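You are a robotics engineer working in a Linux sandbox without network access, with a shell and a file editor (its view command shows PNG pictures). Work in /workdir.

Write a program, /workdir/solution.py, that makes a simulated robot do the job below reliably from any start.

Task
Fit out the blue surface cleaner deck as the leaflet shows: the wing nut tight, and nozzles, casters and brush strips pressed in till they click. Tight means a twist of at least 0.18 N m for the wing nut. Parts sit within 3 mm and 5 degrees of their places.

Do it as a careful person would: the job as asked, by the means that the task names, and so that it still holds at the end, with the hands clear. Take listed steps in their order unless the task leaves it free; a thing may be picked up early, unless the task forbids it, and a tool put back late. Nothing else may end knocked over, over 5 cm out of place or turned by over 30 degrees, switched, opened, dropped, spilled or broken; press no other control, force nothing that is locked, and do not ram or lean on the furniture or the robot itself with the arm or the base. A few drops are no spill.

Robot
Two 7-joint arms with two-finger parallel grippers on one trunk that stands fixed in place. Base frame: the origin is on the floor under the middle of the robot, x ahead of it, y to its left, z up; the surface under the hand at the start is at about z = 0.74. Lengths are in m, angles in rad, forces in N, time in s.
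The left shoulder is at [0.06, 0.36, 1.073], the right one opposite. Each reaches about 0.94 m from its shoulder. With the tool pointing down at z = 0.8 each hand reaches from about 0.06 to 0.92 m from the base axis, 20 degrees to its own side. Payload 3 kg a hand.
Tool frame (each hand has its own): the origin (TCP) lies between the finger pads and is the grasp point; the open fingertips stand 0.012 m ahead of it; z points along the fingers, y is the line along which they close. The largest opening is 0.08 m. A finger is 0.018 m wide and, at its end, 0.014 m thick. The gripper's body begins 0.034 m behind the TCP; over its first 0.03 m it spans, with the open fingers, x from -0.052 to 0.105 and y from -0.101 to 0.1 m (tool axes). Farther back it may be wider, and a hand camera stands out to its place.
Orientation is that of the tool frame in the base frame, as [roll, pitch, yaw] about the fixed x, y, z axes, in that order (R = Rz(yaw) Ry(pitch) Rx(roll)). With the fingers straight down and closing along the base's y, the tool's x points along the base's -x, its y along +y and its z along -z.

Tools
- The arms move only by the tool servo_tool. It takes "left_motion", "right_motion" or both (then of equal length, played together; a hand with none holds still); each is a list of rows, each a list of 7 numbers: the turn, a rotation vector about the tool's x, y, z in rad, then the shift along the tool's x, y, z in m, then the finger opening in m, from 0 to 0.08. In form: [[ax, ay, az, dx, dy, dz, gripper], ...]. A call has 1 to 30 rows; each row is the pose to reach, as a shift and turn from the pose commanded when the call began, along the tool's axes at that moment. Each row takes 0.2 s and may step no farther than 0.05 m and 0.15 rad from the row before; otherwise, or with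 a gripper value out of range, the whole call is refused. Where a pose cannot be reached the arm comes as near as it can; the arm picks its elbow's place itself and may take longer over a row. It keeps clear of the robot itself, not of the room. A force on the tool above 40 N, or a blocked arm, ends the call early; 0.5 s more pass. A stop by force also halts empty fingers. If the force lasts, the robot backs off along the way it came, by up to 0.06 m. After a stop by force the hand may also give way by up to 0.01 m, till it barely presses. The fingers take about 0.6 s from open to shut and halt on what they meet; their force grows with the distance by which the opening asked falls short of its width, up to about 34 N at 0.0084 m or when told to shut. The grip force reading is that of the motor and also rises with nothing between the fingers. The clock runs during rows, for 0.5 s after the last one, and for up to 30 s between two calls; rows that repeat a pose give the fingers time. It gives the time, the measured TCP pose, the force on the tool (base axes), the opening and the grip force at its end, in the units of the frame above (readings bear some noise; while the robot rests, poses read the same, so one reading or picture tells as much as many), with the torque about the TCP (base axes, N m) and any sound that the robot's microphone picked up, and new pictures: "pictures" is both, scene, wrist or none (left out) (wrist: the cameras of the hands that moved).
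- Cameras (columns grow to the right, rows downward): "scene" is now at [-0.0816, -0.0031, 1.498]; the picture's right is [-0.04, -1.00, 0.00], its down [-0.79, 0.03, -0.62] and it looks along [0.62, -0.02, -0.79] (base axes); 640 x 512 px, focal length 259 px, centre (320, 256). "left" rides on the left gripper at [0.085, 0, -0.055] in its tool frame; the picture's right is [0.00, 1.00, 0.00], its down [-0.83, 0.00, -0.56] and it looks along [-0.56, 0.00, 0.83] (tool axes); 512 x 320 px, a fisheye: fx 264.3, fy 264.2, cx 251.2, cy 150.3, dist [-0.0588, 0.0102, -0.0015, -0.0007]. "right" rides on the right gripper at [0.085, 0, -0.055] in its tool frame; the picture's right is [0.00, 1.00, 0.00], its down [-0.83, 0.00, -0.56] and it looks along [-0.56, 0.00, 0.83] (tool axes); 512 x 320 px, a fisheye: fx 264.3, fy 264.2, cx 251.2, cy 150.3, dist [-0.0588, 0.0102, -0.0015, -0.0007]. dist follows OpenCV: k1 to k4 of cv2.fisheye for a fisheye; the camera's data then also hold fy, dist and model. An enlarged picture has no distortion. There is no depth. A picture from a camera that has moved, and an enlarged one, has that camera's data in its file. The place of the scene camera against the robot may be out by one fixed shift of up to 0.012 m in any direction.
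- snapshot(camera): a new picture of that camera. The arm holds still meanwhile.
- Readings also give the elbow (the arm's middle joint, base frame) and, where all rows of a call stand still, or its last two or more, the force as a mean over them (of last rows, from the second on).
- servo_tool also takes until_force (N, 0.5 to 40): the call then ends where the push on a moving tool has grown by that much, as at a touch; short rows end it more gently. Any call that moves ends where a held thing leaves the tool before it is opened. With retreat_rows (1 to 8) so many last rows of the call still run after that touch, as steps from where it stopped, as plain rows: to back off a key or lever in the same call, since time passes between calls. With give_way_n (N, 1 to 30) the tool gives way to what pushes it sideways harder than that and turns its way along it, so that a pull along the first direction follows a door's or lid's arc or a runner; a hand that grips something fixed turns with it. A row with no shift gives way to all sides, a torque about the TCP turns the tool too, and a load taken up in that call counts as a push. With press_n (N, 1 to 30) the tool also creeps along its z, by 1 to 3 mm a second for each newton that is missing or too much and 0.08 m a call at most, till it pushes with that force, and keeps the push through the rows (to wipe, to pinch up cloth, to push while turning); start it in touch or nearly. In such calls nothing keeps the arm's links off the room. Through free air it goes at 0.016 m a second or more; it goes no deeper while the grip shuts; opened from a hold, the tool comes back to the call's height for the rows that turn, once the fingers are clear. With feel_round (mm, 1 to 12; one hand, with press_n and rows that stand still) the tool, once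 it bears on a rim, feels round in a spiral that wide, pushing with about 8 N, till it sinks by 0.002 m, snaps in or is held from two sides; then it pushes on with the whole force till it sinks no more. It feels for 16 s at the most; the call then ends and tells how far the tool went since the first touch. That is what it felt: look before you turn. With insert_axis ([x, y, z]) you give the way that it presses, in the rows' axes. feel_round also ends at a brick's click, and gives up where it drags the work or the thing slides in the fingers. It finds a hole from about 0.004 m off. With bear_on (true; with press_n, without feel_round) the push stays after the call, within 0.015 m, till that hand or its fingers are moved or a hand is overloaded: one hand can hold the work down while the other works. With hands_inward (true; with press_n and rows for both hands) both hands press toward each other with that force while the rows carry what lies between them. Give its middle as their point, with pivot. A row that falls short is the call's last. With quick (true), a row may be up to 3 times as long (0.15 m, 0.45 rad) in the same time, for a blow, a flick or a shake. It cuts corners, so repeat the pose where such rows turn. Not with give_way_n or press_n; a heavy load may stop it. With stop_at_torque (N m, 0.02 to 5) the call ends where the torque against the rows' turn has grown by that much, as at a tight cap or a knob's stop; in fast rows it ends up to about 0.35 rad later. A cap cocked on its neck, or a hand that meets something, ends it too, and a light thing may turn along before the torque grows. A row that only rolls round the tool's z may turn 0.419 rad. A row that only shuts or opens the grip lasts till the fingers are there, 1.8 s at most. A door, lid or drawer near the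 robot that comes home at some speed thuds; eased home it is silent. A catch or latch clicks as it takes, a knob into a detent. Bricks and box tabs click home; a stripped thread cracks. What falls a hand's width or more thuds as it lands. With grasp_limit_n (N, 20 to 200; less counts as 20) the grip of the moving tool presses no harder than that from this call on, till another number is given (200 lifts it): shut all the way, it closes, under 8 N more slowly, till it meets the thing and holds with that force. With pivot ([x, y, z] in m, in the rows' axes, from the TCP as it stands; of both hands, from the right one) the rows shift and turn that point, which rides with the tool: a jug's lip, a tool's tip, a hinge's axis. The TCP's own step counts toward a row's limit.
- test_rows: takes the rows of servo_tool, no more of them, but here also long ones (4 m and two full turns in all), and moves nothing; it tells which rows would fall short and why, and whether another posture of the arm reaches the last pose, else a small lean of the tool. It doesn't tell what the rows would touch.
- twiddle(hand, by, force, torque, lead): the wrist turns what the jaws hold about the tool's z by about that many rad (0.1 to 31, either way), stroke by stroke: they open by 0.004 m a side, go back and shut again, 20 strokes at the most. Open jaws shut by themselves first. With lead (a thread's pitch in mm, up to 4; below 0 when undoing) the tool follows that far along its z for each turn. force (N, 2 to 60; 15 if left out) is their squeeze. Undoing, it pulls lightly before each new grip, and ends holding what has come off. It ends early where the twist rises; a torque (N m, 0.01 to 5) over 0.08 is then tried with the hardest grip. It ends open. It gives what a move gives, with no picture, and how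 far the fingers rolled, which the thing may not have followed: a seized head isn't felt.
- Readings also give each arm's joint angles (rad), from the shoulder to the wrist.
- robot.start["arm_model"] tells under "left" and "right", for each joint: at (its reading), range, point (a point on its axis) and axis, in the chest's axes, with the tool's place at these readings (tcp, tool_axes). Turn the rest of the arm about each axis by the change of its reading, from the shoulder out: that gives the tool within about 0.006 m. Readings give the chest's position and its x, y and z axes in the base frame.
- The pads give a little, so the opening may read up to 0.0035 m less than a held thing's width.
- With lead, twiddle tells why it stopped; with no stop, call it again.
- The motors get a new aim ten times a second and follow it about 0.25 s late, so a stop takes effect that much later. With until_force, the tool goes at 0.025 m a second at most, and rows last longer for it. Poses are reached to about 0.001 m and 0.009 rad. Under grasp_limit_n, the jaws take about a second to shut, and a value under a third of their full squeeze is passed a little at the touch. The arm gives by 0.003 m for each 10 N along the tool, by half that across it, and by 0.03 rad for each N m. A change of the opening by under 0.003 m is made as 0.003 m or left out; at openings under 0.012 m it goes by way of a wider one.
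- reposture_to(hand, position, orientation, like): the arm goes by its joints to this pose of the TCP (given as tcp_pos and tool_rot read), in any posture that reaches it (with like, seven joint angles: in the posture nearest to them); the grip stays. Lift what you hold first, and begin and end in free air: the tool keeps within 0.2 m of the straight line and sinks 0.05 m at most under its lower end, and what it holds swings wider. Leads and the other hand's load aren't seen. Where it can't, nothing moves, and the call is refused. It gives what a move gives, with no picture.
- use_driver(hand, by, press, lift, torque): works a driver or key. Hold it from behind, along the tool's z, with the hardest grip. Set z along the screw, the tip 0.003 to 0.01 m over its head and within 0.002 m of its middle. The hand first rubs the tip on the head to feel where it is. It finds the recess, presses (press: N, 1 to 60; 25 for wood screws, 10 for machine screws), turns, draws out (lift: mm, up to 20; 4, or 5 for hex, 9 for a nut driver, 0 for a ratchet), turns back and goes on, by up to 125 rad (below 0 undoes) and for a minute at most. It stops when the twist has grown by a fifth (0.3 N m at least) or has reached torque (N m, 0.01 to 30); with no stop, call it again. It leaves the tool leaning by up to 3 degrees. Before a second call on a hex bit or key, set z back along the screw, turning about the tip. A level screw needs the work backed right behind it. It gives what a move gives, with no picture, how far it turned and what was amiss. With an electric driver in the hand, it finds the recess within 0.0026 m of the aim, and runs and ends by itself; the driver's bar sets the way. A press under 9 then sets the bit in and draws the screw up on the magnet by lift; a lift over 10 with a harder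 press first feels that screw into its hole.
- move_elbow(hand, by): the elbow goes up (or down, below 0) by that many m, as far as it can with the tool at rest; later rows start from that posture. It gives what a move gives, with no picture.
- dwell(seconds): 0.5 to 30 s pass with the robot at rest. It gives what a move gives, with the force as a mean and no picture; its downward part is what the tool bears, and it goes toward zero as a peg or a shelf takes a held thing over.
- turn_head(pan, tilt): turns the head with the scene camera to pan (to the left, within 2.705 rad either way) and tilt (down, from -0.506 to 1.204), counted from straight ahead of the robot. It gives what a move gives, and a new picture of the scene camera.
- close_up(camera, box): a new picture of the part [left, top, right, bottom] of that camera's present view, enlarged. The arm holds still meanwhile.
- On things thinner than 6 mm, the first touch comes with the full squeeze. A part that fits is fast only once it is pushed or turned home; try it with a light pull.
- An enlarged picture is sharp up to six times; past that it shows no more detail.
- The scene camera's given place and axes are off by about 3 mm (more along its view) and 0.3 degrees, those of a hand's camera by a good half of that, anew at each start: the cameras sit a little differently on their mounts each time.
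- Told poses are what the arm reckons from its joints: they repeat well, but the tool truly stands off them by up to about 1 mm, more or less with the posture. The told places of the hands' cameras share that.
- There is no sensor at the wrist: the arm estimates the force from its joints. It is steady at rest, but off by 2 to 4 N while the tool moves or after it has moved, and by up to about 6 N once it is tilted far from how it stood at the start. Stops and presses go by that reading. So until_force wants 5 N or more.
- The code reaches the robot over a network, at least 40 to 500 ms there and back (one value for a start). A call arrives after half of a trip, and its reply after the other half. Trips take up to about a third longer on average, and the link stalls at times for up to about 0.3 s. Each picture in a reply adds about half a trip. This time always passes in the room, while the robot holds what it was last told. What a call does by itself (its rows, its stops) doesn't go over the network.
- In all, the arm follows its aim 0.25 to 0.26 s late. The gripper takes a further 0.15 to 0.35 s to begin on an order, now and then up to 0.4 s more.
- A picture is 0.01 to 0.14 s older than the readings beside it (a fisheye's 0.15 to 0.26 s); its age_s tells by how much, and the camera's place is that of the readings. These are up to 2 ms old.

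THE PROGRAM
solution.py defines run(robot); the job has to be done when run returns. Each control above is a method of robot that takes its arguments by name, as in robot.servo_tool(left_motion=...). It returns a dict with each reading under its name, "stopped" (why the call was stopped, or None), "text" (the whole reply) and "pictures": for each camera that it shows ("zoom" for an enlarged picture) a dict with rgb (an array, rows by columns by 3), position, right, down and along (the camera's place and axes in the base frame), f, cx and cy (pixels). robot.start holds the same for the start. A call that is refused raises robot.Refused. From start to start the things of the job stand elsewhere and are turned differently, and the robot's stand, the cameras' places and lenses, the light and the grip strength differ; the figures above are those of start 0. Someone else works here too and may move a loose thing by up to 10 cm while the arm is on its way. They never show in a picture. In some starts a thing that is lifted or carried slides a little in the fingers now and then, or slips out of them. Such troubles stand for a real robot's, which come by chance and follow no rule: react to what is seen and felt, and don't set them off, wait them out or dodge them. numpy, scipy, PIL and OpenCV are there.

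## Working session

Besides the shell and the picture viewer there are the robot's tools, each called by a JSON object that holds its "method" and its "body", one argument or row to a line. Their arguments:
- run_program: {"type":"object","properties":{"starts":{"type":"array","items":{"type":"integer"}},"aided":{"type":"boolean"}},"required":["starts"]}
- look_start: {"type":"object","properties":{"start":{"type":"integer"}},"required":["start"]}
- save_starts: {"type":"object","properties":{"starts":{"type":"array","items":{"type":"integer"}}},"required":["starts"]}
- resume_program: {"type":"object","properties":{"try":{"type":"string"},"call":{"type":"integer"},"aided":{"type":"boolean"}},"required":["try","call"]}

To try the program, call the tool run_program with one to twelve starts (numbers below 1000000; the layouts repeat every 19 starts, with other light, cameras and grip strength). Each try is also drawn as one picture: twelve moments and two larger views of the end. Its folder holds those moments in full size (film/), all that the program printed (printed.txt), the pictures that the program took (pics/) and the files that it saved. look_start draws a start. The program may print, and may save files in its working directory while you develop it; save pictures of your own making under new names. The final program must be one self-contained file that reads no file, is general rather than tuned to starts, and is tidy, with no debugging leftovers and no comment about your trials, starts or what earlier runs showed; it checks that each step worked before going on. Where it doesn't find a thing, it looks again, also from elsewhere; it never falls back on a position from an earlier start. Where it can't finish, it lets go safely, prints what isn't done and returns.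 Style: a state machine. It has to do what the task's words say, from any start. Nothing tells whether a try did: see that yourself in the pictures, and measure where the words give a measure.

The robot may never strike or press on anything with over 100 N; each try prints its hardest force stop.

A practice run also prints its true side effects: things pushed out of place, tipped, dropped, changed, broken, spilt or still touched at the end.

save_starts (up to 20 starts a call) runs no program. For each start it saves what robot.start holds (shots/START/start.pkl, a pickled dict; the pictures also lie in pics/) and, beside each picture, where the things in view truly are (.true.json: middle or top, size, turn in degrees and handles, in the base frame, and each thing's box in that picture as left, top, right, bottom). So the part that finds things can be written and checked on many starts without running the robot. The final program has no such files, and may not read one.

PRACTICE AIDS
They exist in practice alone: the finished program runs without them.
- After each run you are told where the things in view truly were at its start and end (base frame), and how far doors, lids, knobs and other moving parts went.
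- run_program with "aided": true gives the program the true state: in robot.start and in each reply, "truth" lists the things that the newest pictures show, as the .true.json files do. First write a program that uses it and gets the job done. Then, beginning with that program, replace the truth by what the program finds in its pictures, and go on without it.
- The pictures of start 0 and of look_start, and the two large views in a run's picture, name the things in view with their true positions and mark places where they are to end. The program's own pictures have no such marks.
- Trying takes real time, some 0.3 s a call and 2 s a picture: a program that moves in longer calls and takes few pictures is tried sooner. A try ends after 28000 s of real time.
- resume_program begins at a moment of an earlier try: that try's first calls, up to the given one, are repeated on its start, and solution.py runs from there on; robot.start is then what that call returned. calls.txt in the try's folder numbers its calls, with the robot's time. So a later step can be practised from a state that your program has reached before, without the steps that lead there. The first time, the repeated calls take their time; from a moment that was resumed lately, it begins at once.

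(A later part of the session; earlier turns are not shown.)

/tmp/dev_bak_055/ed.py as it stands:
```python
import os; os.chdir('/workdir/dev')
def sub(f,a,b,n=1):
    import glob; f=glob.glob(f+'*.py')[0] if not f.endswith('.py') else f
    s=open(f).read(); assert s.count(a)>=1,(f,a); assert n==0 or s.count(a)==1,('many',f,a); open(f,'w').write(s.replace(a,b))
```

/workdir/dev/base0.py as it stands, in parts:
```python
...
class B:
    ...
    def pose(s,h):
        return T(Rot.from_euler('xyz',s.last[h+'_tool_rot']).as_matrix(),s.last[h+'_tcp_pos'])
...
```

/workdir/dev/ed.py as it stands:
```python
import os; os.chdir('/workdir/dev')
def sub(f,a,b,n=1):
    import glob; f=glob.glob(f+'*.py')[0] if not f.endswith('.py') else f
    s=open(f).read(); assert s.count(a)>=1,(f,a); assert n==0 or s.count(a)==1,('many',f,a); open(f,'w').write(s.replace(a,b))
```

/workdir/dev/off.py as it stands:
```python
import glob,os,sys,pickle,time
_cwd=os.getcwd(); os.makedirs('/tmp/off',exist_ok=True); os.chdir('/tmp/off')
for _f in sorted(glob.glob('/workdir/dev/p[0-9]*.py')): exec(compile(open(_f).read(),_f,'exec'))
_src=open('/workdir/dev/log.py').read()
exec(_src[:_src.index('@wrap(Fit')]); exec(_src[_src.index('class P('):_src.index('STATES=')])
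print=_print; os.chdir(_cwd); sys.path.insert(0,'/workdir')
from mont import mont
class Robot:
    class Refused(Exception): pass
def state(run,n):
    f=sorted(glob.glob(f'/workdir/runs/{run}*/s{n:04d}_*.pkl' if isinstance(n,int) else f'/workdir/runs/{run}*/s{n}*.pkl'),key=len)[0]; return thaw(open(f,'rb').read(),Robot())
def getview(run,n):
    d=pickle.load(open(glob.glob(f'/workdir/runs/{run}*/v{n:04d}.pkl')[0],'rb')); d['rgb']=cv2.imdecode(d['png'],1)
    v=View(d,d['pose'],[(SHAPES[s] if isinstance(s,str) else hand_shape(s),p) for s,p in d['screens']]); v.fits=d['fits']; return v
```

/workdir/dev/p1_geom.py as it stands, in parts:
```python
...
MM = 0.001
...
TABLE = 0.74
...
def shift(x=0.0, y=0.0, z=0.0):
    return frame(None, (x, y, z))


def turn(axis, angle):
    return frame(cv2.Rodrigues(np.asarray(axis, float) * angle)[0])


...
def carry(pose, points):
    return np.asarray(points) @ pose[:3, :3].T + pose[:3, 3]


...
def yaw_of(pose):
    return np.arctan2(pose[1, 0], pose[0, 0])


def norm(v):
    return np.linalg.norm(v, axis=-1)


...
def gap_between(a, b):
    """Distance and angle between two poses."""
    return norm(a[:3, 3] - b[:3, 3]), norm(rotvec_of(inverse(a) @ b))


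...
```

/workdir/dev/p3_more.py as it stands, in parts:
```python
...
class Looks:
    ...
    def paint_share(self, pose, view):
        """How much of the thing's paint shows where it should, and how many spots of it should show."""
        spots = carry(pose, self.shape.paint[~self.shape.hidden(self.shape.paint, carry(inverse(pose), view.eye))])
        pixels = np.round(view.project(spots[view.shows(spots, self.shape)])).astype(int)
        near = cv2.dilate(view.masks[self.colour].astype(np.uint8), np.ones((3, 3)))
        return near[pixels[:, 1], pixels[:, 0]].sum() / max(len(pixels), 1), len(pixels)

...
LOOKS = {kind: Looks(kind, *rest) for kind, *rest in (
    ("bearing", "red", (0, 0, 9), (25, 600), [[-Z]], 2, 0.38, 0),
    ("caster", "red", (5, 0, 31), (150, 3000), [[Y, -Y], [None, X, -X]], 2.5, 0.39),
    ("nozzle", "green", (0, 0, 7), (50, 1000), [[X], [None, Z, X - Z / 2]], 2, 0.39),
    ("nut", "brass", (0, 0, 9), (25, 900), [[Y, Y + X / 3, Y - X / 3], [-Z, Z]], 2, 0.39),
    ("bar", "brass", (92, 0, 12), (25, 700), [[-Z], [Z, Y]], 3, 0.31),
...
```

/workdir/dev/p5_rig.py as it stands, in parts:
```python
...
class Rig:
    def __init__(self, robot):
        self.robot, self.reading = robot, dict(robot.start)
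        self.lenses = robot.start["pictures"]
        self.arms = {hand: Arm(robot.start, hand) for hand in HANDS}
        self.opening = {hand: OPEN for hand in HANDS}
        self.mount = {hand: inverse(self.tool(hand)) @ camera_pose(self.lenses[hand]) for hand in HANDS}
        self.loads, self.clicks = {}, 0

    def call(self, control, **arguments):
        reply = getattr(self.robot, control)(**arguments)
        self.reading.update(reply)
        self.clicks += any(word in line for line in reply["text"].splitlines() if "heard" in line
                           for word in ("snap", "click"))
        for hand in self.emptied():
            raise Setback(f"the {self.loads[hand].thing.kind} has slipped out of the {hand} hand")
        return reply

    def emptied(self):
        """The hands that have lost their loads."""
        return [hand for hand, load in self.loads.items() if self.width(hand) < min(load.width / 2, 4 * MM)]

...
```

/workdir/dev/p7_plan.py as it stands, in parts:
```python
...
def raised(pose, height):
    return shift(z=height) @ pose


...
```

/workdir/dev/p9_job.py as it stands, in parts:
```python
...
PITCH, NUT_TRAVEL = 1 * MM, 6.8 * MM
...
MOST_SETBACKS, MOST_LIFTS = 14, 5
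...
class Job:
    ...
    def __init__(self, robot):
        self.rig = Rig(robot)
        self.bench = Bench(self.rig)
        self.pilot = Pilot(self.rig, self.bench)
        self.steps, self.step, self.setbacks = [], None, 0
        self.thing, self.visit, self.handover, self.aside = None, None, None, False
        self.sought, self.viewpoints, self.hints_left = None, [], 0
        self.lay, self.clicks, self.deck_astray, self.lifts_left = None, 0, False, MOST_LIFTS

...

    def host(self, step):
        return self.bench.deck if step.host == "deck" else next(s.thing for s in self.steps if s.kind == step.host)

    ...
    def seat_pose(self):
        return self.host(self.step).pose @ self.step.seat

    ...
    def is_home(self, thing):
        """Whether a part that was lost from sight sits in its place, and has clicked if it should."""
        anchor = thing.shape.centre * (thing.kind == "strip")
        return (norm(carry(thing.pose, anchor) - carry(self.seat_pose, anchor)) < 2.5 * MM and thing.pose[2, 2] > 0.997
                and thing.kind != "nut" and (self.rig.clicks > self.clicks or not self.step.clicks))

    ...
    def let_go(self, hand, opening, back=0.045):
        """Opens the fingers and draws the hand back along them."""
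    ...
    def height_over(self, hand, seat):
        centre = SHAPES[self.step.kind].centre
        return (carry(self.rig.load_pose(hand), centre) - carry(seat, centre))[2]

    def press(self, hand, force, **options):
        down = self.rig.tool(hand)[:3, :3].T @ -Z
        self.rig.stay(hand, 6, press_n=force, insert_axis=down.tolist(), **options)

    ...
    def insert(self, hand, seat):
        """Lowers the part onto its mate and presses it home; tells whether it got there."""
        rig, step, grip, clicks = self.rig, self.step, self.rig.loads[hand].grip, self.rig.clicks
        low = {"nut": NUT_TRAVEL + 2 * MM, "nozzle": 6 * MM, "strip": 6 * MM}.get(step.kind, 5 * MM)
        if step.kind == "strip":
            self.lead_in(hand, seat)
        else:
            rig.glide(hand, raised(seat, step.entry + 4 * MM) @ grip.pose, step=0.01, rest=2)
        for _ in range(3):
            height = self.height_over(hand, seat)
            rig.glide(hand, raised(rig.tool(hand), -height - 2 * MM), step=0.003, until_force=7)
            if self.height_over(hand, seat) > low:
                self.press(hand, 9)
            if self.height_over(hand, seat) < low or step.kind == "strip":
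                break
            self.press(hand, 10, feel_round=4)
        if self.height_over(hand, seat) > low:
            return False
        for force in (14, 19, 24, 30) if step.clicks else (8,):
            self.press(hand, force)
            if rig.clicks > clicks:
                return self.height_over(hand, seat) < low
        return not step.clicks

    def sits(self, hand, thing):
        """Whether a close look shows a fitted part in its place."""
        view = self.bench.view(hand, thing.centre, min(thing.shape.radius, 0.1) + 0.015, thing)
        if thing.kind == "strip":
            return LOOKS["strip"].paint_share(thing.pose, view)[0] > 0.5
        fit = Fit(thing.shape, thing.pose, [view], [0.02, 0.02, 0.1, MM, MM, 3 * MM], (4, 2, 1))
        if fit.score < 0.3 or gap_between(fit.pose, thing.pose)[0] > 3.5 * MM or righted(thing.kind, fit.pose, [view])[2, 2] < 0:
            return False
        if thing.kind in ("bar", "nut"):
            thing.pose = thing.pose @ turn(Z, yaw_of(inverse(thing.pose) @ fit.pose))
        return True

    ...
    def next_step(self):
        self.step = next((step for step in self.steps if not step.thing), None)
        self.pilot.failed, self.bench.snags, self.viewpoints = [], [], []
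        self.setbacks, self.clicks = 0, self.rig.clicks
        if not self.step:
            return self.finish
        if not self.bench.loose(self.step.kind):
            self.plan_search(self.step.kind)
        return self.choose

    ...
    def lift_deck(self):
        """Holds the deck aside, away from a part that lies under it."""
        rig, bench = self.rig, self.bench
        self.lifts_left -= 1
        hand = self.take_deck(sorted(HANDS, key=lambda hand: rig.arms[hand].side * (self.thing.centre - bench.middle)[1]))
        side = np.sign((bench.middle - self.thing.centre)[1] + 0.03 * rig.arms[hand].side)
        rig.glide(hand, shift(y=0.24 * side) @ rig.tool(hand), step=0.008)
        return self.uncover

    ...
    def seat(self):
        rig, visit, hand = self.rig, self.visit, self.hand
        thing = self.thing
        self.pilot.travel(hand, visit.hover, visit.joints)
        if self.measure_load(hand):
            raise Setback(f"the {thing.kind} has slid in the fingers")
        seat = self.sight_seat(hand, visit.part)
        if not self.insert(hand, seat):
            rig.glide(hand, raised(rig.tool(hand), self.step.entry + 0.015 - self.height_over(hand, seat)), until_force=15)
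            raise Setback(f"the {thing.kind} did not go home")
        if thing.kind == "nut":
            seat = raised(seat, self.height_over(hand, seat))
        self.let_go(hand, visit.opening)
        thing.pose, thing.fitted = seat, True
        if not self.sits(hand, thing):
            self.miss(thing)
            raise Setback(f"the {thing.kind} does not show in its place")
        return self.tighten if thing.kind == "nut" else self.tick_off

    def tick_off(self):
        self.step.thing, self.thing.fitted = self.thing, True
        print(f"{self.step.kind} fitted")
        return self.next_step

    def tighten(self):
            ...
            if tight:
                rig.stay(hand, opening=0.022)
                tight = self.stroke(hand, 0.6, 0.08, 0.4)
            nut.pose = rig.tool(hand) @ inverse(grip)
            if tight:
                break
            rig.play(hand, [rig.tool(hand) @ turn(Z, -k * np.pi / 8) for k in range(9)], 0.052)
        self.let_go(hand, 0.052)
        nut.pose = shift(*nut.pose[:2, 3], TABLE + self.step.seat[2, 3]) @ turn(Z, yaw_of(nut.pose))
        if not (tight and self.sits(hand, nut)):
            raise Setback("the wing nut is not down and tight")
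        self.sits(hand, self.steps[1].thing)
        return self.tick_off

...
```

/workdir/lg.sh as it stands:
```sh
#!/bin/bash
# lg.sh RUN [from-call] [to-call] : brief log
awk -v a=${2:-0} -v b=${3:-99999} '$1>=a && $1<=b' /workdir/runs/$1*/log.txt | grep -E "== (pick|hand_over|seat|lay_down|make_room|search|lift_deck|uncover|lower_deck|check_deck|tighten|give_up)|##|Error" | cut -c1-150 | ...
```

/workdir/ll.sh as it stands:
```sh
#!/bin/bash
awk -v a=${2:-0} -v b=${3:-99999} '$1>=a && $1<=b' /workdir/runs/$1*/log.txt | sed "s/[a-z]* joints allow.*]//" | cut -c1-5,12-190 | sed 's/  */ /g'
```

```bash
cd /workdir/dev; cp -r /workdir/dev /tmp/dev_bak_061; grep -n "class Visit" -A22 p7_plan.py; grep -n "clicks\|sits\|insert" log.py p7_plan.py p8_bench.py x_*.py off.py 2>/dev/null; cat ../build.py
```

```text
16:class Visit:
17-    """A hand at a part: its grip, its pose there, and the pose and posture from which it comes."""
18-
19-    def __init__(self, hand, grip, tool, opening, hover, joints, cost):
20-        self.hand, self.grip, self.tool, self.opening = hand, grip, tool, opening
21-        self.hover, self.joints, self.cost = hover, joints, cost
22-
23-    @property
24-    def part(self):
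25-        return self.tool @ inverse(self.grip.pose)
26-
27-
28-class Drag:
29-    """A hand's shut fingertips on a part: its pose there, the way it draws, and the posture in which it hovers."""
30-
31-    def __init__(self, hand, tool, way, joints, cost):
32-        self.hand, self.tool, self.way, self.joints, self.cost = hand, tool, way, joints, cost
33-        self.hover = raised(tool, HOVER)
34-
35-
36-class Handover:
37-    def __init__(self, giver, taker, cost):
38-        self.giver, self.taker, self.cost = giver, taker, cost
log.py:65:            o={a:b for a,b in k.items() if 'motion' not in a and a not in('position','orientation','like','hand','insert_axis')}
log.py:92:    if isinstance(r,Job) and not hasattr(r,'sought'): r.sought=None; r.viewpoints=[]; r.clicks=r.rig.clicks; r.deck_astray=False
p7_plan.py:93:        visits, support = [], carry(part, self.shape.corners)[:, 2].min()
p7_plan.py:115:                    visits.append(Visit(hand, grip, tool, opening, backed(tool, HOVER), found[1], cost + found[0]))
p7_plan.py:116:        return sorted(visits, key=lambda visit: visit.cost)
p7_plan.py:134:        visits = (self.setting(hand, grip, self.seats[k], self.rise) for k in np.argsort(strains) if strains[k] < np.inf)
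p7_plan.py:135:        return next(filter(None, visits), None)
p7_plan.py:237:        starts, visits, chance = [], [], np.random.default_rng(0)
p7_plan.py:255:                        visits.append(Visit(hand, grip, tool, opening, backed(tool, HOVER), found[1], cost))
p7_plan.py:256:        return sorted(visits, key=lambda visit: visit.cost)
p7_plan.py:292:            visits = []
p7_plan.py:299:                    visits.append(self.setting(hand, grip, part, 0.05))
p7_plan.py:300:            yield from sorted(filter(None, visits), key=lambda visit: visit.cost)[:each]
off.py:6:print=_print; os.chdir(_cwd); sys.path.insert(0,'/workdir')
"""build.py            -> clean solution; build.py log [stop=state] [resume=path/sNNNN_state.pkl] [file.py]"""
import glob,sys,os,zlib,base64
text=''.join(open(p).read() for p in sorted(glob.glob('/workdir/dev/p[0-9]*.py')))
for a in sys.argv[1:]:
    if a=='log': text+=open('/workdir/dev/log.py').read()
    elif a.startswith('stop='): text+='\nSTOP=%r\n'%(tuple(a[5:].split(',')),)
    elif a.startswith('resume='):
        b=os.path.basename(a[7:]); text+='\nRESUME=%r\n'%((int(b[1:5]),b[6:-4].rstrip('2'),base64.b64encode(zlib.compress(open(a[7:],'rb').read())).decode()),)
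    else: text+=open('/workdir/dev/'+a).read()
compile(text,'solution.py','exec'); open('/workdir/solution.py','w').write(text)
```

```bash
cd /workdir/dev; python - <<'E'
from ed import *
sub('p5','self.loads, self.clicks = {}, 0','self.loads, self.clicked = {}, False')
sub('p5','''        self.clicks += any(word in line for line in reply["text"].splitlines() if "heard" in line
                           for word in ("snap", "click"))''','''        self.clicked |= any(word in line for line in reply["text"].splitlines() if "heard" in line
                            for word in ("snap", "click"))''')
sub('p9','self.lay, self.clicks, self.deck_astray, self.lifts_left = None, 0, False, MOST_LIFTS','self.lay, self.deck_astray, self.lifts_left = None, False, MOST_LIFTS')
sub('p9','''        """Whether a part that was lost from sight sits in its place, and has clicked if it should."""
        anchor = thing.shape.centre * (thing.kind == "strip")
        return (norm(carry(thing.pose, anchor) - carry(self.seat_pose, anchor)) < 2.5 * MM and thing.pose[2, 2] > 0.997
                and thing.kind != "nut" and (self.rig.clicks > self.clicks or not self.step.clicks))''',
'''        """Whether a part that only rests on the spindle, and was lost from sight, sits in its place."""
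        return (thing.kind in ("bearing", "bar") and gap_between(thing.pose, self.seat_pose)[0] < 2.5 * MM
                and thing.pose[2, 2] > 0.997)''')
sub('p9','rig, step, grip, clicks = self.rig, self.step, self.rig.loads[hand].grip, self.rig.clicks','rig, step, grip = self.rig, self.step, self.rig.loads[hand].grip')
sub('p9','''            if self.height_over(hand, seat) < low or step.kind == "strip":
                break
            self.press(hand, 10, feel_round=4)
        if self.height_over(hand, seat) > low:
            return False
        for force in (14, 19, 24, 30) if step.clicks else (8,):
            self.press(hand, force)
            if rig.clicks > clicks:
                return self.height_over(hand, seat) < low
        return not step.clicks
''','''            if self.height_over(hand, seat) < low or step.kind == "strip" or self.latched:
                break
            self.press(hand, 10, feel_round=4)
        if self.height_over(hand, seat) > low:
            return self.latched
        for force in (14, 19, 24, 30) if step.clicks else (8,):
            self.press(hand, force)
            if self.latched:
                return True
        return not step.clicks
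''')
sub('p9','''        """Whether a close look shows a fitted part in its place."""
        view = self.bench.view(hand, thing.centre, min(thing.shape.radius, 0.1) + 0.015, thing)
        if thing.kind == "strip":
            return LOOKS["strip"].paint_share(thing.pose, view)[0] > 0.5
''','''        """Whether a close look shows a part in its place on the spindle."""
        view = self.bench.view(hand, thing.centre, min(thing.shape.radius, 0.1) + 0.015, thing)
''')
sub('p9','self.setbacks, self.clicks = 0, self.rig.clicks','self.setbacks, self.rig.clicked = 0, False')
sub('p9','''    def host(self, step):''','''    @property
    def latched(self):
        """Whether the part of this step has clicked into its place."""
        return bool(self.step) and self.step.clicks and self.rig.clicked

    def host(self, step):''')
sub('p9','''        if thing.kind == "nut":
            seat = raised(seat, self.height_over(hand, seat))
''','''        if self.latched:
            return self.release
        if thing.kind == "nut":
            seat = raised(seat, self.height_over(hand, seat))
''')
sub('p9','''    def tick_off(self):''','''    def release(self):
        """Lets go of a part that has clicked."""
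        self.let_go(self.visit.hand, self.visit.opening)
        self.thing.pose = self.visit.part
        return self.tick_off

    def tick_off(self):''')
sub('p9','''        rig, bench = self.rig, self.bench
        for hand in rig.emptied():
            pose, thing''','''        rig, bench = self.rig, self.bench
        if self.latched:
            return self.release
        for hand in rig.emptied():
            pose, thing''')
E
grep -n "def gap_between" -A6 p1_geom.py; sed -n 85,110p log.py; grep -n "def righted" -A22 p3_more.py
```

```text
97:def gap_between(a, b):
98-    """Distance and angle between two poses."""
99-    return norm(a[:3, 3] - b[:3, 3]), norm(rotvec_of(inverse(a) @ b))
100-
101-
102-def alike(a, b):
103-    distance, angle = gap_between(a, b)
        if type(o).__name__ in CLS and not isinstance(o,type): return (list,(),None,iter(['@obj',type(o).__name__,o.__dict__]))
        return NotImplemented
CLS=('Job','Rig','Bench','Pilot','Thing','Load','Grip','Visit','Handover','Step','Arm','Drag')
def upgrade(r):
    if isinstance(r,Grip) and not hasattr(r,'lean'): r.lean=0.
    if isinstance(r,Bench) and not hasattr(r,'cradle'): r.cradle=Thing('cradle',r.deck.pose); r.things.append(r.cradle)
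    if isinstance(r,Step) and r.kind=='strip': r.mate='groove'
    if isinstance(r,Job) and not hasattr(r,'sought'): r.sought=None; r.viewpoints=[]; r.clicks=r.rig.clicks; r.deck_astray=False
    if isinstance(r,Job) and not hasattr(r,'lifts_left'): r.lifts_left=4
    if isinstance(r,Bench) and not hasattr(r,'snags'): r.snags=[]
    return r
def revive(o,seen):
    if id(o) in seen: return seen[id(o)]
    if isinstance(o,list) and o and isinstance(o[0],str) and o[0]=='@obj':
        r=seen[id(o)]=object.__new__(globals()[o[1]]); r.__dict__.update({k:revive(v,seen) for k,v in o[2].items()}); return upgrade(r)
    if isinstance(o,list): r=seen[id(o)]=[]; r.extend(revive(v,seen) for v in o); return r
    if isinstance(o,dict): r=seen[id(o)]={}; r.update({k:revive(v,seen) for k,v in o.items()}); return r
    return o
def thaw(data,robot):
    import io
    U=type('U',(pickle.Unpickler,),dict(persistent_load=lambda s,p:robot if p=='robot' else SHAPES[p]))
    return revive(U(io.BytesIO(data)).load(),{})
STATES='drag prepare find_deck survey next_step search choose make_room pick route hand_over lay_down seat tighten recover give_up finish lift_deck uncover lower_deck check_deck tick_off'.split()
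def state_wrap(name):
    def g(f,s):
        flush(); v=s.visit; info=''
260:def righted(kind, pose, views):
261-    """The bar looks much the same upside down, but its ends are plain below: its pose, turned over if need be."""
262-    face, votes = np.array([r * MM * heading(a * 30 * DEG) for r in (1.5, 3, 4.5, 6) for a in range(12)]), 0
263-    for view, end in itertools.product(views, (-0.092, 0.092) if kind == "bar" else ()):
264-        facing = unit(carry(inverse(pose), view.eye) - [end, 0, 0.009])[2]
265-        spots = carry(pose, face + [end, 0, 0.018 if facing > 0 else 0.0005])
266-        if abs(facing) > 0.35 and view.shows(spots, SHAPES[kind]).all():
267-            dim, bright = np.percentile(sample(view.rgb[..., 1].astype(np.float32), view.project(spots)[None]), (10, 90))
268-            votes += np.sign(facing) * np.sign(0.83 * bright - dim)
269-    return pose @ turn_about(9.25 * MM * Z, np.pi * X) if votes < 0 else pose
```

```bash
cd /workdir; for f in runs/0[4-6]*/log.txt; do grep stop_at_torque $f | tail -1 | grep -o "\[[^]]*\]" | head -1 | tr -d '[],' | awk '{printf "%s ", $3}'; done; echo; grep -n "^TABLE\|TABLE =" dev/p*.py; ./ll.sh 061_start508 186 194 | cut -c1-150
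```

```text
0.8334 0.8347 0.8349 0.833 0.8344 0.8322 0.8334 0.8336 0.8336 0.835 0.833 0.8336 0.8341 0.8346 0.835 0.8341 0.8344 0.8344 0.8341 0.8343 0.8341 0.8341 0.8342 0.8332 0.834 0.8342 0.8343 0.8343 0.8331 0.8342 0.8337 0.8344 0.8345 0.8348 0.8347 0.8335 0.8342 0.8344 0.8339 0.8343 
dev/p1_geom.py:23:TABLE = 0.74
 186 servo l {'stop_at_torque': 0.5} dt 3.6 [0.464, -0.0184, 0.834] F [-1.4, 0.8, 0.7] Tz 0.03 w 0.0143 j7 -2.529 
 187 servo l dt 3.4 [0.4656, -0.0188, 0.8342] F [2.1, -2.3, -0.2] Tz -0.04 w 0.0522 j7 0.297 
 188 servo l {'stop_at_torque': 0.5} dt 3.8 [0.4651, -0.019, 0.8344] F [1.8, 0.9, 2.1] Tz 0.0 w 0.014 j7 -2.393 stopped in row 10 (left hand): the tor
 189 servo l dt 1.6 [0.4649, -0.0189, 0.8343] F [0.6, 0.2, 2.1] Tz -0.01 w 0.022 j7 -2.393 
 190 servo l {'stop_at_torque': 0.4} dt 2.1 [0.465, -0.0189, 0.8343] F [-0.8, -1.1, -0.9] Tz -0.09 w 0.014 j7 -2.463 stopped in row 4 (left hand): the
 191 servo l dt 1.9 [0.465, -0.0189, 0.8343] F [-0.3, -0.3, -1.0] Tz -0.14 w 0.0522 j7 -2.463 
 192 servo l dt 1.8 [0.4645, -0.0191, 0.8794] F [-1.2, -1.2, 0.0] Tz -0.09 w 0.0522 j7 -2.522 
 194 view 193 nut 0.53/0.53/1.00 [ 0.465 -0.019 0.828]
 194 view 194 bar 0.79/0.79/0.93 [ 0.465 -0.019 0.811]
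 194 == tick_off mem ['871820', '709268']
 194 ## nut fitted
 194 == next_step
 194 == choose
 194 == pick nozzle left tilt 15 cost 0.6 at [0.279, -0.206, 0.755] spot [0.0, 0.0, -7.0] w 9 
```

```bash
cd /workdir/dev; python - <<'E'
from ed import *
sub('p9','''        nut.pose = shift(*nut.pose[:2, 3], TABLE + self.step.seat[2, 3]) @ turn(Z, yaw_of(nut.pose))
        if not (tight and self.sits(hand, nut)):''','''        turns_left = (nut.pose[2, 3] - self.seat_pose[2, 3]) / PITCH
        nut.pose = shift(*nut.pose[:2, 3], self.seat_pose[2, 3]) @ turn(Z, yaw_of(nut.pose))
        if not (tight and (self.sits(hand, nut) or abs(turns_left) < 2.5)):''')
s=open('log.py').read()
s=s.replace("r.clicks=r.rig.clicks; ","").replace("    if isinstance(r,Bench) and not hasattr(r,'snags')","    if isinstance(r,Rig) and not hasattr(r,'clicked'): r.clicked=False\n    if isinstance(r,Bench) and not hasattr(r,'snags')").replace("check_deck tick_off'","check_deck tick_off release'")
open('log.py','w').write(s)
E
cd ..; python build.py log; grep -n "clicks" dev/p9_job.py
```

```text
19:        self.clicks, self.thing = kind in ("nozzle", "caster", "strip"), None
71:        return bool(self.step) and self.step.clicks and self.rig.clicked
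322:        for force in (14, 19, 24, 30) if step.clicks else (8,):
326:        return not step.clicks
```

{"method": "run_program", "body": {
  "starts": [526,527,509,510]
}}

```text
start 526: the program ran to its end; ended at 1194 s after 602 calls; force stops 0; side effects: none; picture: runs/062_start526/film.png
truly, at the start (base frame, m): ball bearing middle [0.623, -0.448, 0.744], turned -123.0 degrees; spray bar middle [0.58, -0.395, 0.749], turned 0.0 degrees; wing nut middle [0.738, -0.12, 0.747], turned 104.0 degrees; cleaner nozzle middle [0.565, -0.187, 0.75], turned -88.0 degrees; cleaner nozzle middle [0.4, -0.21, 0.75], turned 151.0 degrees; stem caster middle [0.512, -0.464, 0.753], turned 63.0 degrees; stem caster middle [0.507, -0.362, 0.753], turned 89.0 degrees; stem caster middle [0.776, -0.27, 0.753], turned 19.0 degrees; stem caster middle [0.42, -0.301, 0.753], turned -137.0 degrees; brush strip middle [0.53, 0.166, 0.758], turned 2.0 degrees; brush strip middle [0.56, 0.238, 0.758], turned 0.0 degrees; brush strip middle [0.523, 0.316, 0.758], turned 14.0 degrees; brush strip middle [0.634, 0.418, 0.758], turned 178.0 degrees; parts block middle [0.595, -0.275, 0.751], turned -90.0 degrees; cleaner deck middle [0.565, -0.02, 0.79], turned -90.0 degrees; leaflet middle [0.878, 0.06, 0.873], turned -89.0 degrees
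truly, at the end (base frame, m): ball bearing middle [0.565, -0.02, 0.796], turned -49.0 degrees; spray bar middle [0.565, -0.019, 0.81], turned 90.0 degrees; wing nut middle [0.565, -0.02, 0.827], turned 16.0 degrees; cleaner nozzle middle [0.565, -0.111, 0.82], turned -89.0 degrees; cleaner nozzle middle [0.565, 0.073, 0.82], turned 151.0 degrees; stem caster middle [0.448, 0.093, 0.82], turned -90.0 degrees; stem caster middle [0.448, -0.142, 0.82], turned -90.0 degrees; stem caster middle [0.683, 0.093, 0.82], turned -90.0 degrees; stem caster middle [0.682, -0.142, 0.82], turned -90.0 degrees; brush strip middle [0.455, -0.02, 0.827], turned 90.0 degrees; brush strip middle [0.565, 0.091, 0.827], turned -1.0 degrees; brush strip middle [0.565, -0.13, 0.827], turned 179.0 degrees; brush strip middle [0.676, -0.02, 0.827], turned -90.0 degrees; pressure knob middle [0.59, 0.68, 0.825], turned -90.0 degrees; ceramic plunger middle [0.251, -0.94, 0.76], turned -180.0 degrees; new piston middle [0.53, 0.515, 0.772], turned -90.0 degrees
bearing fitted
bar fitted
nut fitted
nozzle fitted
nozzle fitted
caster fitted
caster fitted
caster fitted
caster fitted
strip fitted
strip fitted
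strip fitted
strip fitted
all parts are fitted

start 527: the program ran to its end; ended at 1505 s after 653 calls; force stops 0; side effects: none; picture: runs/062_start527/film.png
truly, at the start (base frame, m): ball bearing middle [0.328, -0.219, 0.744], turned 43.0 degrees; spray bar middle [0.578, -0.397, 0.749], turned 178.0 degrees; wing nut middle [0.428, -0.381, 0.747], turned -82.0 degrees; cleaner nozzle middle [0.274, 0.056, 0.75], turned -89.0 degrees; cleaner nozzle middle [0.273, -0.22, 0.75], turned 57.0 degrees; stem caster middle [0.334, -0.312, 0.753], turned -43.0 degrees; stem caster middle [0.655, -0.342, 0.753], turned -106.0 degrees; stem caster middle [0.619, -0.258, 0.753], turned 134.0 degrees; stem caster middle [0.442, -0.458, 0.753], turned 78.0 degrees; brush strip middle [0.443, 0.178, 0.758], turned -179.0 degrees; brush strip middle [0.46, 0.238, 0.758], turned 0.0 degrees; brush strip middle [0.46, 0.288, 0.758], turned 0.0 degrees; brush strip middle [0.46, 0.37, 0.758], turned 21.0 degrees; leaflet middle [0.755, 0.059, 0.873], turned -83.0 degrees; parts block middle [0.495, -0.275, 0.751], turned -90.0 degrees; cleaner deck middle [0.465, -0.02, 0.79], turned -90.0 degrees
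truly, at the end (base frame, m): ball bearing middle [0.465, -0.02, 0.796], turned -47.0 degrees; spray bar middle [0.465, -0.02, 0.81], turned -90.0 degrees; wing nut middle [0.465, -0.02, 0.827], turned 21.0 degrees; cleaner nozzle middle [0.465, -0.112, 0.82], turned -57.0 degrees; cleaner nozzle middle [0.465, 0.072, 0.82], turned -12.0 degrees; stem caster middle [0.582, -0.142, 0.82], turned -90.0 degrees; stem caster middle [0.583, 0.092, 0.82], turned -90.0 degrees; stem caster middle [0.347, -0.142, 0.82], turned -90.0 degrees; stem caster middle [0.348, 0.093, 0.82], turned -92.0 degrees; brush strip middle [0.354, -0.02, 0.827], turned 89.0 degrees; brush strip middle [0.576, -0.02, 0.827], turned -90.0 degrees; brush strip middle [0.465, 0.091, 0.827], turned 0.0 degrees; brush strip middle [0.465, -0.13, 0.827], turned 180.0 degrees; pressure knob middle [0.49, 0.68, 0.825], turned -90.0 degrees; new piston middle [0.43, 0.515, 0.772], turned -90.0 degrees; piston collar middle [0.43, 0.515, 0.747], turned -90.0 degrees
bearing fitted
bar fitted
nut fitted
pick: the nozzle is not where it was
nozzle fitted
nozzle fitted
caster fitted
caster fitted
pick: the right hand did not get where it was sent
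caster fitted
caster fitted
strip fitted
strip fitted
strip fitted
strip fitted
all parts are fitted

start 509: the program ran to its end; ended at 1624 s after 639 calls; force stops 0; side effects: none; picture: runs/062_start509/film.png
truly, at the start (base frame, m): ball bearing middle [0.389, -0.043, 0.744], turned -73.0 degrees; spray bar middle [0.469, -0.504, 0.749], turned 125.0 degrees; wing nut middle [0.741, -0.189, 0.747], turned -111.0 degrees; cleaner nozzle middle [0.383, -0.338, 0.75], turned 37.0 degrees; cleaner nozzle middle [0.387, -0.124, 0.75], turned 132.0 degrees; stem caster middle [0.445, -0.195, 0.753], turned -123.0 degrees; stem caster middle [0.781, -0.311, 0.753], turned 74.0 degrees; stem caster middle [0.424, -0.254, 0.753], turned -155.0 degrees; stem caster middle [0.61, -0.393, 0.753], turned -22.0 degrees; brush strip middle [0.559, 0.168, 0.758], turned -8.0 degrees; brush strip middle [0.56, 0.238, 0.758], turned 0.0 degrees; brush strip middle [0.56, 0.288, 0.758], turned 0.0 degrees; brush strip middle [0.644, 0.41, 0.758], turned 5.0 degrees; cleaner deck middle [0.565, -0.02, 0.79], turned -90.0 degrees; parts block middle [0.595, -0.275, 0.751], turned -90.0 degrees; new piston middle [0.53, 0.515, 0.772], turned -90.0 degrees
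truly, at the end (base frame, m): ball bearing middle [0.565, -0.02, 0.796], turned 47.0 degrees; spray bar middle [0.565, -0.02, 0.81], turned 89.0 degrees; wing nut middle [0.565, -0.02, 0.827], turned 7.0 degrees; cleaner nozzle middle [0.566, 0.072, 0.82], turned -46.0 degrees; cleaner nozzle middle [0.564, -0.112, 0.82], turned 136.0 degrees; stem caster middle [0.447, -0.142, 0.82], turned -90.0 degrees; stem caster middle [0.683, 0.093, 0.82], turned -90.0 degrees; stem caster middle [0.682, -0.142, 0.82], turned -90.0 degrees; stem caster middle [0.448, 0.093, 0.82], turned -90.0 degrees; brush strip middle [0.454, -0.02, 0.827], turned 90.0 degrees; brush strip middle [0.565, 0.091, 0.827], turned -1.0 degrees; brush strip middle [0.565, -0.13, 0.827], turned 179.0 degrees; brush strip middle [0.676, -0.02, 0.827], turned -90.0 degrees; pressure knob middle [0.59, 0.68, 0.825], turned -90.0 degrees; ceramic plunger middle [0.251, -0.94, 0.76], turned -180.0 degrees; new piston middle [0.53, 0.515, 0.772], turned -90.0 degrees
bearing fitted
bar fitted
pick: the nut lies otherwise than it seemed
hand_over: the nut has slid in the fingers
nut fitted
nozzle fitted
nozzle fitted
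caster fitted
caster fitted
caster fitted
caster fitted
strip fitted
strip fitted
strip fitted
strip fitted
all parts are fitted

start 510: the program ran to its end; ended at 1767 s after 886 calls; force stops 0; side effects: sc caster0 on the floor; picture: runs/062_start510/film.png
truly, at the start (base frame, m): spray bar middle [0.63, -0.445, 0.749], turned 0.0 degrees; wing nut middle [0.486, -0.279, 0.747], turned -97.0 degrees; cleaner nozzle middle [0.56, -0.503, 0.75], turned -42.0 degrees; cleaner nozzle middle [0.884, -0.272, 0.75], turned -25.0 degrees; stem caster middle [0.521, -0.349, 0.776], turned -32.0 degrees; stem caster middle [0.712, -0.507, 0.753], turned -62.0 degrees; stem caster middle [0.691, -0.236, 0.753], turned 49.0 degrees; stem caster middle [0.454, -0.425, 0.753], turned -63.0 degrees; brush strip middle [0.652, 0.131, 0.758], turned 3.0 degrees; brush strip middle [0.61, 0.188, 0.758], turned 0.0 degrees; brush strip middle [0.586, 0.264, 0.758], turned 13.0 degrees; brush strip middle [0.56, 0.388, 0.758], turned -169.0 degrees; cleaner deck middle [0.615, -0.07, 0.79], turned -90.0 degrees; parts block middle [0.624, -0.347, 0.751], turned -88.0 degrees
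truly, at the end (base frame, m): ball bearing middle [0.615, -0.07, 0.796], turned -94.0 degrees; spray bar middle [0.615, -0.07, 0.81], turned -90.0 degrees; wing nut middle [0.615, -0.07, 0.827], turned 36.0 degrees; cleaner nozzle middle [0.615, 0.023, 0.82], turned -29.0 degrees; cleaner nozzle middle [0.615, -0.161, 0.82], turned -154.0 degrees; stem caster middle [0.353, -0.298, 0.013], turned 162.0 degrees; stem caster middle [0.732, -0.192, 0.82], turned -90.0 degrees; stem caster middle [0.498, 0.043, 0.82], turned -90.0 degrees; stem caster middle [0.733, 0.042, 0.82], turned -90.0 degrees; brush strip middle [0.652, 0.131, 0.758], turned 3.0 degrees; brush strip middle [0.61, 0.188, 0.758], turned 0.0 degrees; brush strip middle [0.586, 0.264, 0.758], turned 13.0 degrees; brush strip middle [0.56, 0.388, 0.758], turned -169.0 degrees; pressure knob middle [0.64, 0.63, 0.825], turned -90.0 degrees; ceramic plunger middle [0.301, -0.99, 0.76], turned -180.0 degrees; ceramic plunger middle [0.243, -0.99, 0.76], turned -180.0 degrees
seat: the bearing has slipped out of the right hand
pick: the bearing lies otherwise than it seemed
bearing fitted
pick: the bar has slipped out of the right hand
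bar fitted
nut fitted
nozzle fitted
nozzle fitted
pick: the caster is not where it was
caster fitted
caster fitted
caster fitted
not done: caster, strip, strip, strip, strip
```

```bash
cd /workdir; ./lg.sh 062_start510 | cut -c1-120; grep -n "heard: thud" runs/062_start510/log.txt | cut -c1-200; grep -E " [+-] +caster" runs/062_start510/log.txt | cut -c1-110
```

```text
 98 225 == lift_deck
 109 251 == uncover
 109 257 == pick bearing right tilt 15 cost 0.1 at [0.754, -0.074, 0.755] spot [0.0, 0.0, 5.0] w 32 aside
 116 279 == lay_down
 123 426 == search
 129 436 == uncover
 129 437 == lower_deck
 145 485 == check_deck
 158 513 == pick bearing right tilt 0 cost 0.1 at [0.802, -0.326, 0.753] spot [0.0, 0.0, 5.0] w 32 
 165 530 == seat bearing right tilt 1 cost 0.0 at [0.615, -0.069, 0.806] spot [0.0, 0.0, 5.0] w 32 
 166 532 ## seat: the bearing has slipped out of the right hand
 166 532 == search
 180 583 == pick bearing right tilt 2 cost 0.1 at [0.801, -0.324, 0.754] spot [0.0, 0.0, 5.0] w 32 
 182 593 ## pick: the bearing lies otherwise than it seemed
 182 597 == pick bearing right tilt 1 cost 0.1 at [0.802, -0.325, 0.754] spot [0.0, 0.0, 5.0] w 32 
 188 606 == seat bearing right tilt 0 cost 0.0 at [0.615, -0.068, 0.806] spot [0.0, 0.0, 5.0] w 32 
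 203 639 ## bearing fitted
 203 641 == make_room
 203 642 == pick bar right tilt 0 cost 2.0 at [0.681, -0.444, 0.753] spot [-50.0, 0.0, 8.0] w 12 aside
 212 656 == lay_down
 220 674 == search
 227 685 == pick bar right tilt 0 cost 0.2 at [0.813, -0.375, 0.754] spot [0.0, 0.0, 8.0] w 26 
 235 697 ## pick: the bar has slipped out of the right hand
 235 697 == search
 252 737 == pick bar right tilt 0 cost 0.2 at [0.815, -0.376, 0.755] spot [0.0, 0.0, 8.0] w 26 
 260 754 == seat bar right tilt 1 cost 0.0 at [0.615, -0.07, 0.815] spot [0.0, 0.0, 8.0] w 26 
 273 779 ## bar fitted
 273 782 == pick nut right tilt 1 cost 2.7 at [0.488, -0.279, 0.754] spot [0.0, 0.0, 7.0] w 15 
 282 795 == hand_over cost 3.2 spot [0.0, 0.0, 16.0] w 40
 300 839 == seat nut left tilt 25 cost 1.7 at [0.616, -0.07, 0.833] spot [0.0, 0.0, 16.0] w 40 
 311 855 == tighten
 352 966 ## nut fitted
 352 969 == pick nozzle right tilt 17 cost 0.1 at [0.571, -0.511, 0.755] spot [0.0, 0.0, -7.0] w 9 
 361 984 == hand_over cost 1.7 spot [0.0, 0.0, 7.0] w 21
 379 1021 == seat nozzle left tilt 0 cost 0.0 at [0.613, 0.023, 0.834] spot [0.0, 0.0, 7.0] w 21 
 388 1038 ## nozzle fitted
 388 1041 == make_room
 388 1041 == pick nozzle right tilt 30 cost 2.6 at [0.882, -0.274, 0.756] spot [0.0, 0.0, 1.0] w 28 aside
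 400 1060 == lay_down
 405 1085 == search
 411 1094 == pick nozzle right tilt 15 cost 0.1 at [0.81, -0.355, 0.755] spot [0.0, 0.0, -7.0] w 9 
 418 1104 == hand_over cost 2.2 spot [0.0, 0.0, 7.0] w 21
 435 1131 == seat nozzle left tilt 17 cost 0.7 at [0.614, -0.161, 0.835] spot [0.0, 0.0, 7.0] w 21 
 448 1153 ## nozzle fitted
 448 1158 == pick caster right tilt 0 cost 0.1 at [0.516, -0.345, 0.789] spot [0.0, 0.0, 27.0] w 23 
 456 1171 ## pick: the caster is not where it was
 456 1171 == search
 465 1183 == search
 467 1185 == search
 469 1188 == search
 472 1191 == search
 478 1200 == search
 481 1203 == search
 484 1207 == search
 489 1213 == search
 492 1216 == search
 499 1225 == search
 506 1235 == search
 512 1243 == search
 524 1266 == search
 531 1284 == search
 539 1297 == search
 545 1305 == search
 555 1322 == pick caster right tilt 12 cost 0.3 at [0.475, -0.408, 0.755] spot [0.0, 0.0, -10.0] w 10 
 567 1342 == hand_over cost 1.7 spot [0.0, 0.0, 27.0] w 23
 584 1373 == seat caster left tilt 1 cost 0.0 at [0.732, 0.045, 0.834] spot [0.0, 0.0, 27.0] w 23 
 597 1406 ## caster fitted
 597 1410 == pick caster right tilt 2 cost 0.0 at [0.733, -0.49, 0.753] spot [0.0, 0.0, -10.0] w 10 
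 608 1428 == hand_over cost 5.9 spot [5.0, 0.0, 29.0] w 36
 627 1468 == seat caster left tilt 32 cost 4.2 at [0.731, -0.192, 0.835] spot [5.0, 0.0, 29.0] w 36 
 639 1489 ## caster fitted
 639 1493 == make_room
 639 1494 == pick caster right tilt 32 cost 2.0 at [0.702, -0.245, 0.756] spot [5.0, 0.0, 29.0] w 36 aside
 653 1513 == lay_down
 658 1527 == search
 664 1533 == search
 670 1540 == search
 674 1545 == search
 677 1548 == search
 684 1556 == search
 687 1560 == search
 690 1563 == search
 697 1572 == search
 701 1577 == search
 706 1583 == search
 712 1591 == search
 724 1617 == search
 731 1633 == search
 739 1645 == search
 745 1653 == search
 755 1665 == pick caster right tilt 12 cost 0.8 at [0.805, -0.309, 0.755] spot [0.0, 0.0, -10.0] w 10 
 767 1682 == hand_over cost 1.7 spot [0.0, 0.0, 27.0] w 23
 786 1713 == seat caster left tilt 0 cost 0.0 at [0.499, 0.047, 0.834] spot [0.0, 0.0, 27.0] w 23 
 797 1732 ## caster fitted
 797 1732 == search
 804 1739 == search
 807 1742 == search
 813 1748 == search
 816 1753 == search
 819 1756 == search
 824 1763 == search
 828 1767 == search
 833 1772 == search
 839 1782 == search
 851 1817 == search
 858 1843 == search
 866 1855 == search
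 872 1864 == search
 882 1879 == make_room
 882 1879 == give_up
 882 1879 ## not done: caster, strip, strip, strip, strip
313: 210   653        servo r {'until_force': 10} dt 1.8 [0.6807, -0.4453, 0.7537] F [-0.1, -0.3, 1.0] Tz 0.0 w 0.0279 j7 -0.152  heard: thud, thud
  24    59    +  caster [ 0.691 -0.235  0.752] yaw 50 z [-0.  1. -0.]
  25    63    +  caster [ 0.453 -0.426  0.752] yaw -62 z [-0.  1. -0.]
  35    88    +  caster [ 0.713 -0.506  0.752] yaw -61 z [-0.  1. -0.]
  36    93    +  caster [ 0.521 -0.347  0.776] yaw -32 z [0. 0. 1.]
 456  1171    -  caster [ 0.521 -0.347  0.776]
 566  1340    -  caster [ 0.454 -0.426  0.753]
 579  1363    -  caster [0.549 0.006 0.982]
 607  1426    -  caster [ 0.713 -0.507  0.752]
 621  1458    -  caster [0.553 0.003 0.985]
 652  1512    -  caster [ 0.691 -0.236  0.752]
 658  1527    -  caster [ 0.804 -0.336  0.752]
 664  1533    +  caster [ 0.805 -0.337  0.752] yaw -11 z [-0.  1. -0.]
 766  1680    -  caster [ 0.804 -0.339  0.752]
 781  1705    -  caster [0.549 0.003 0.986]
```

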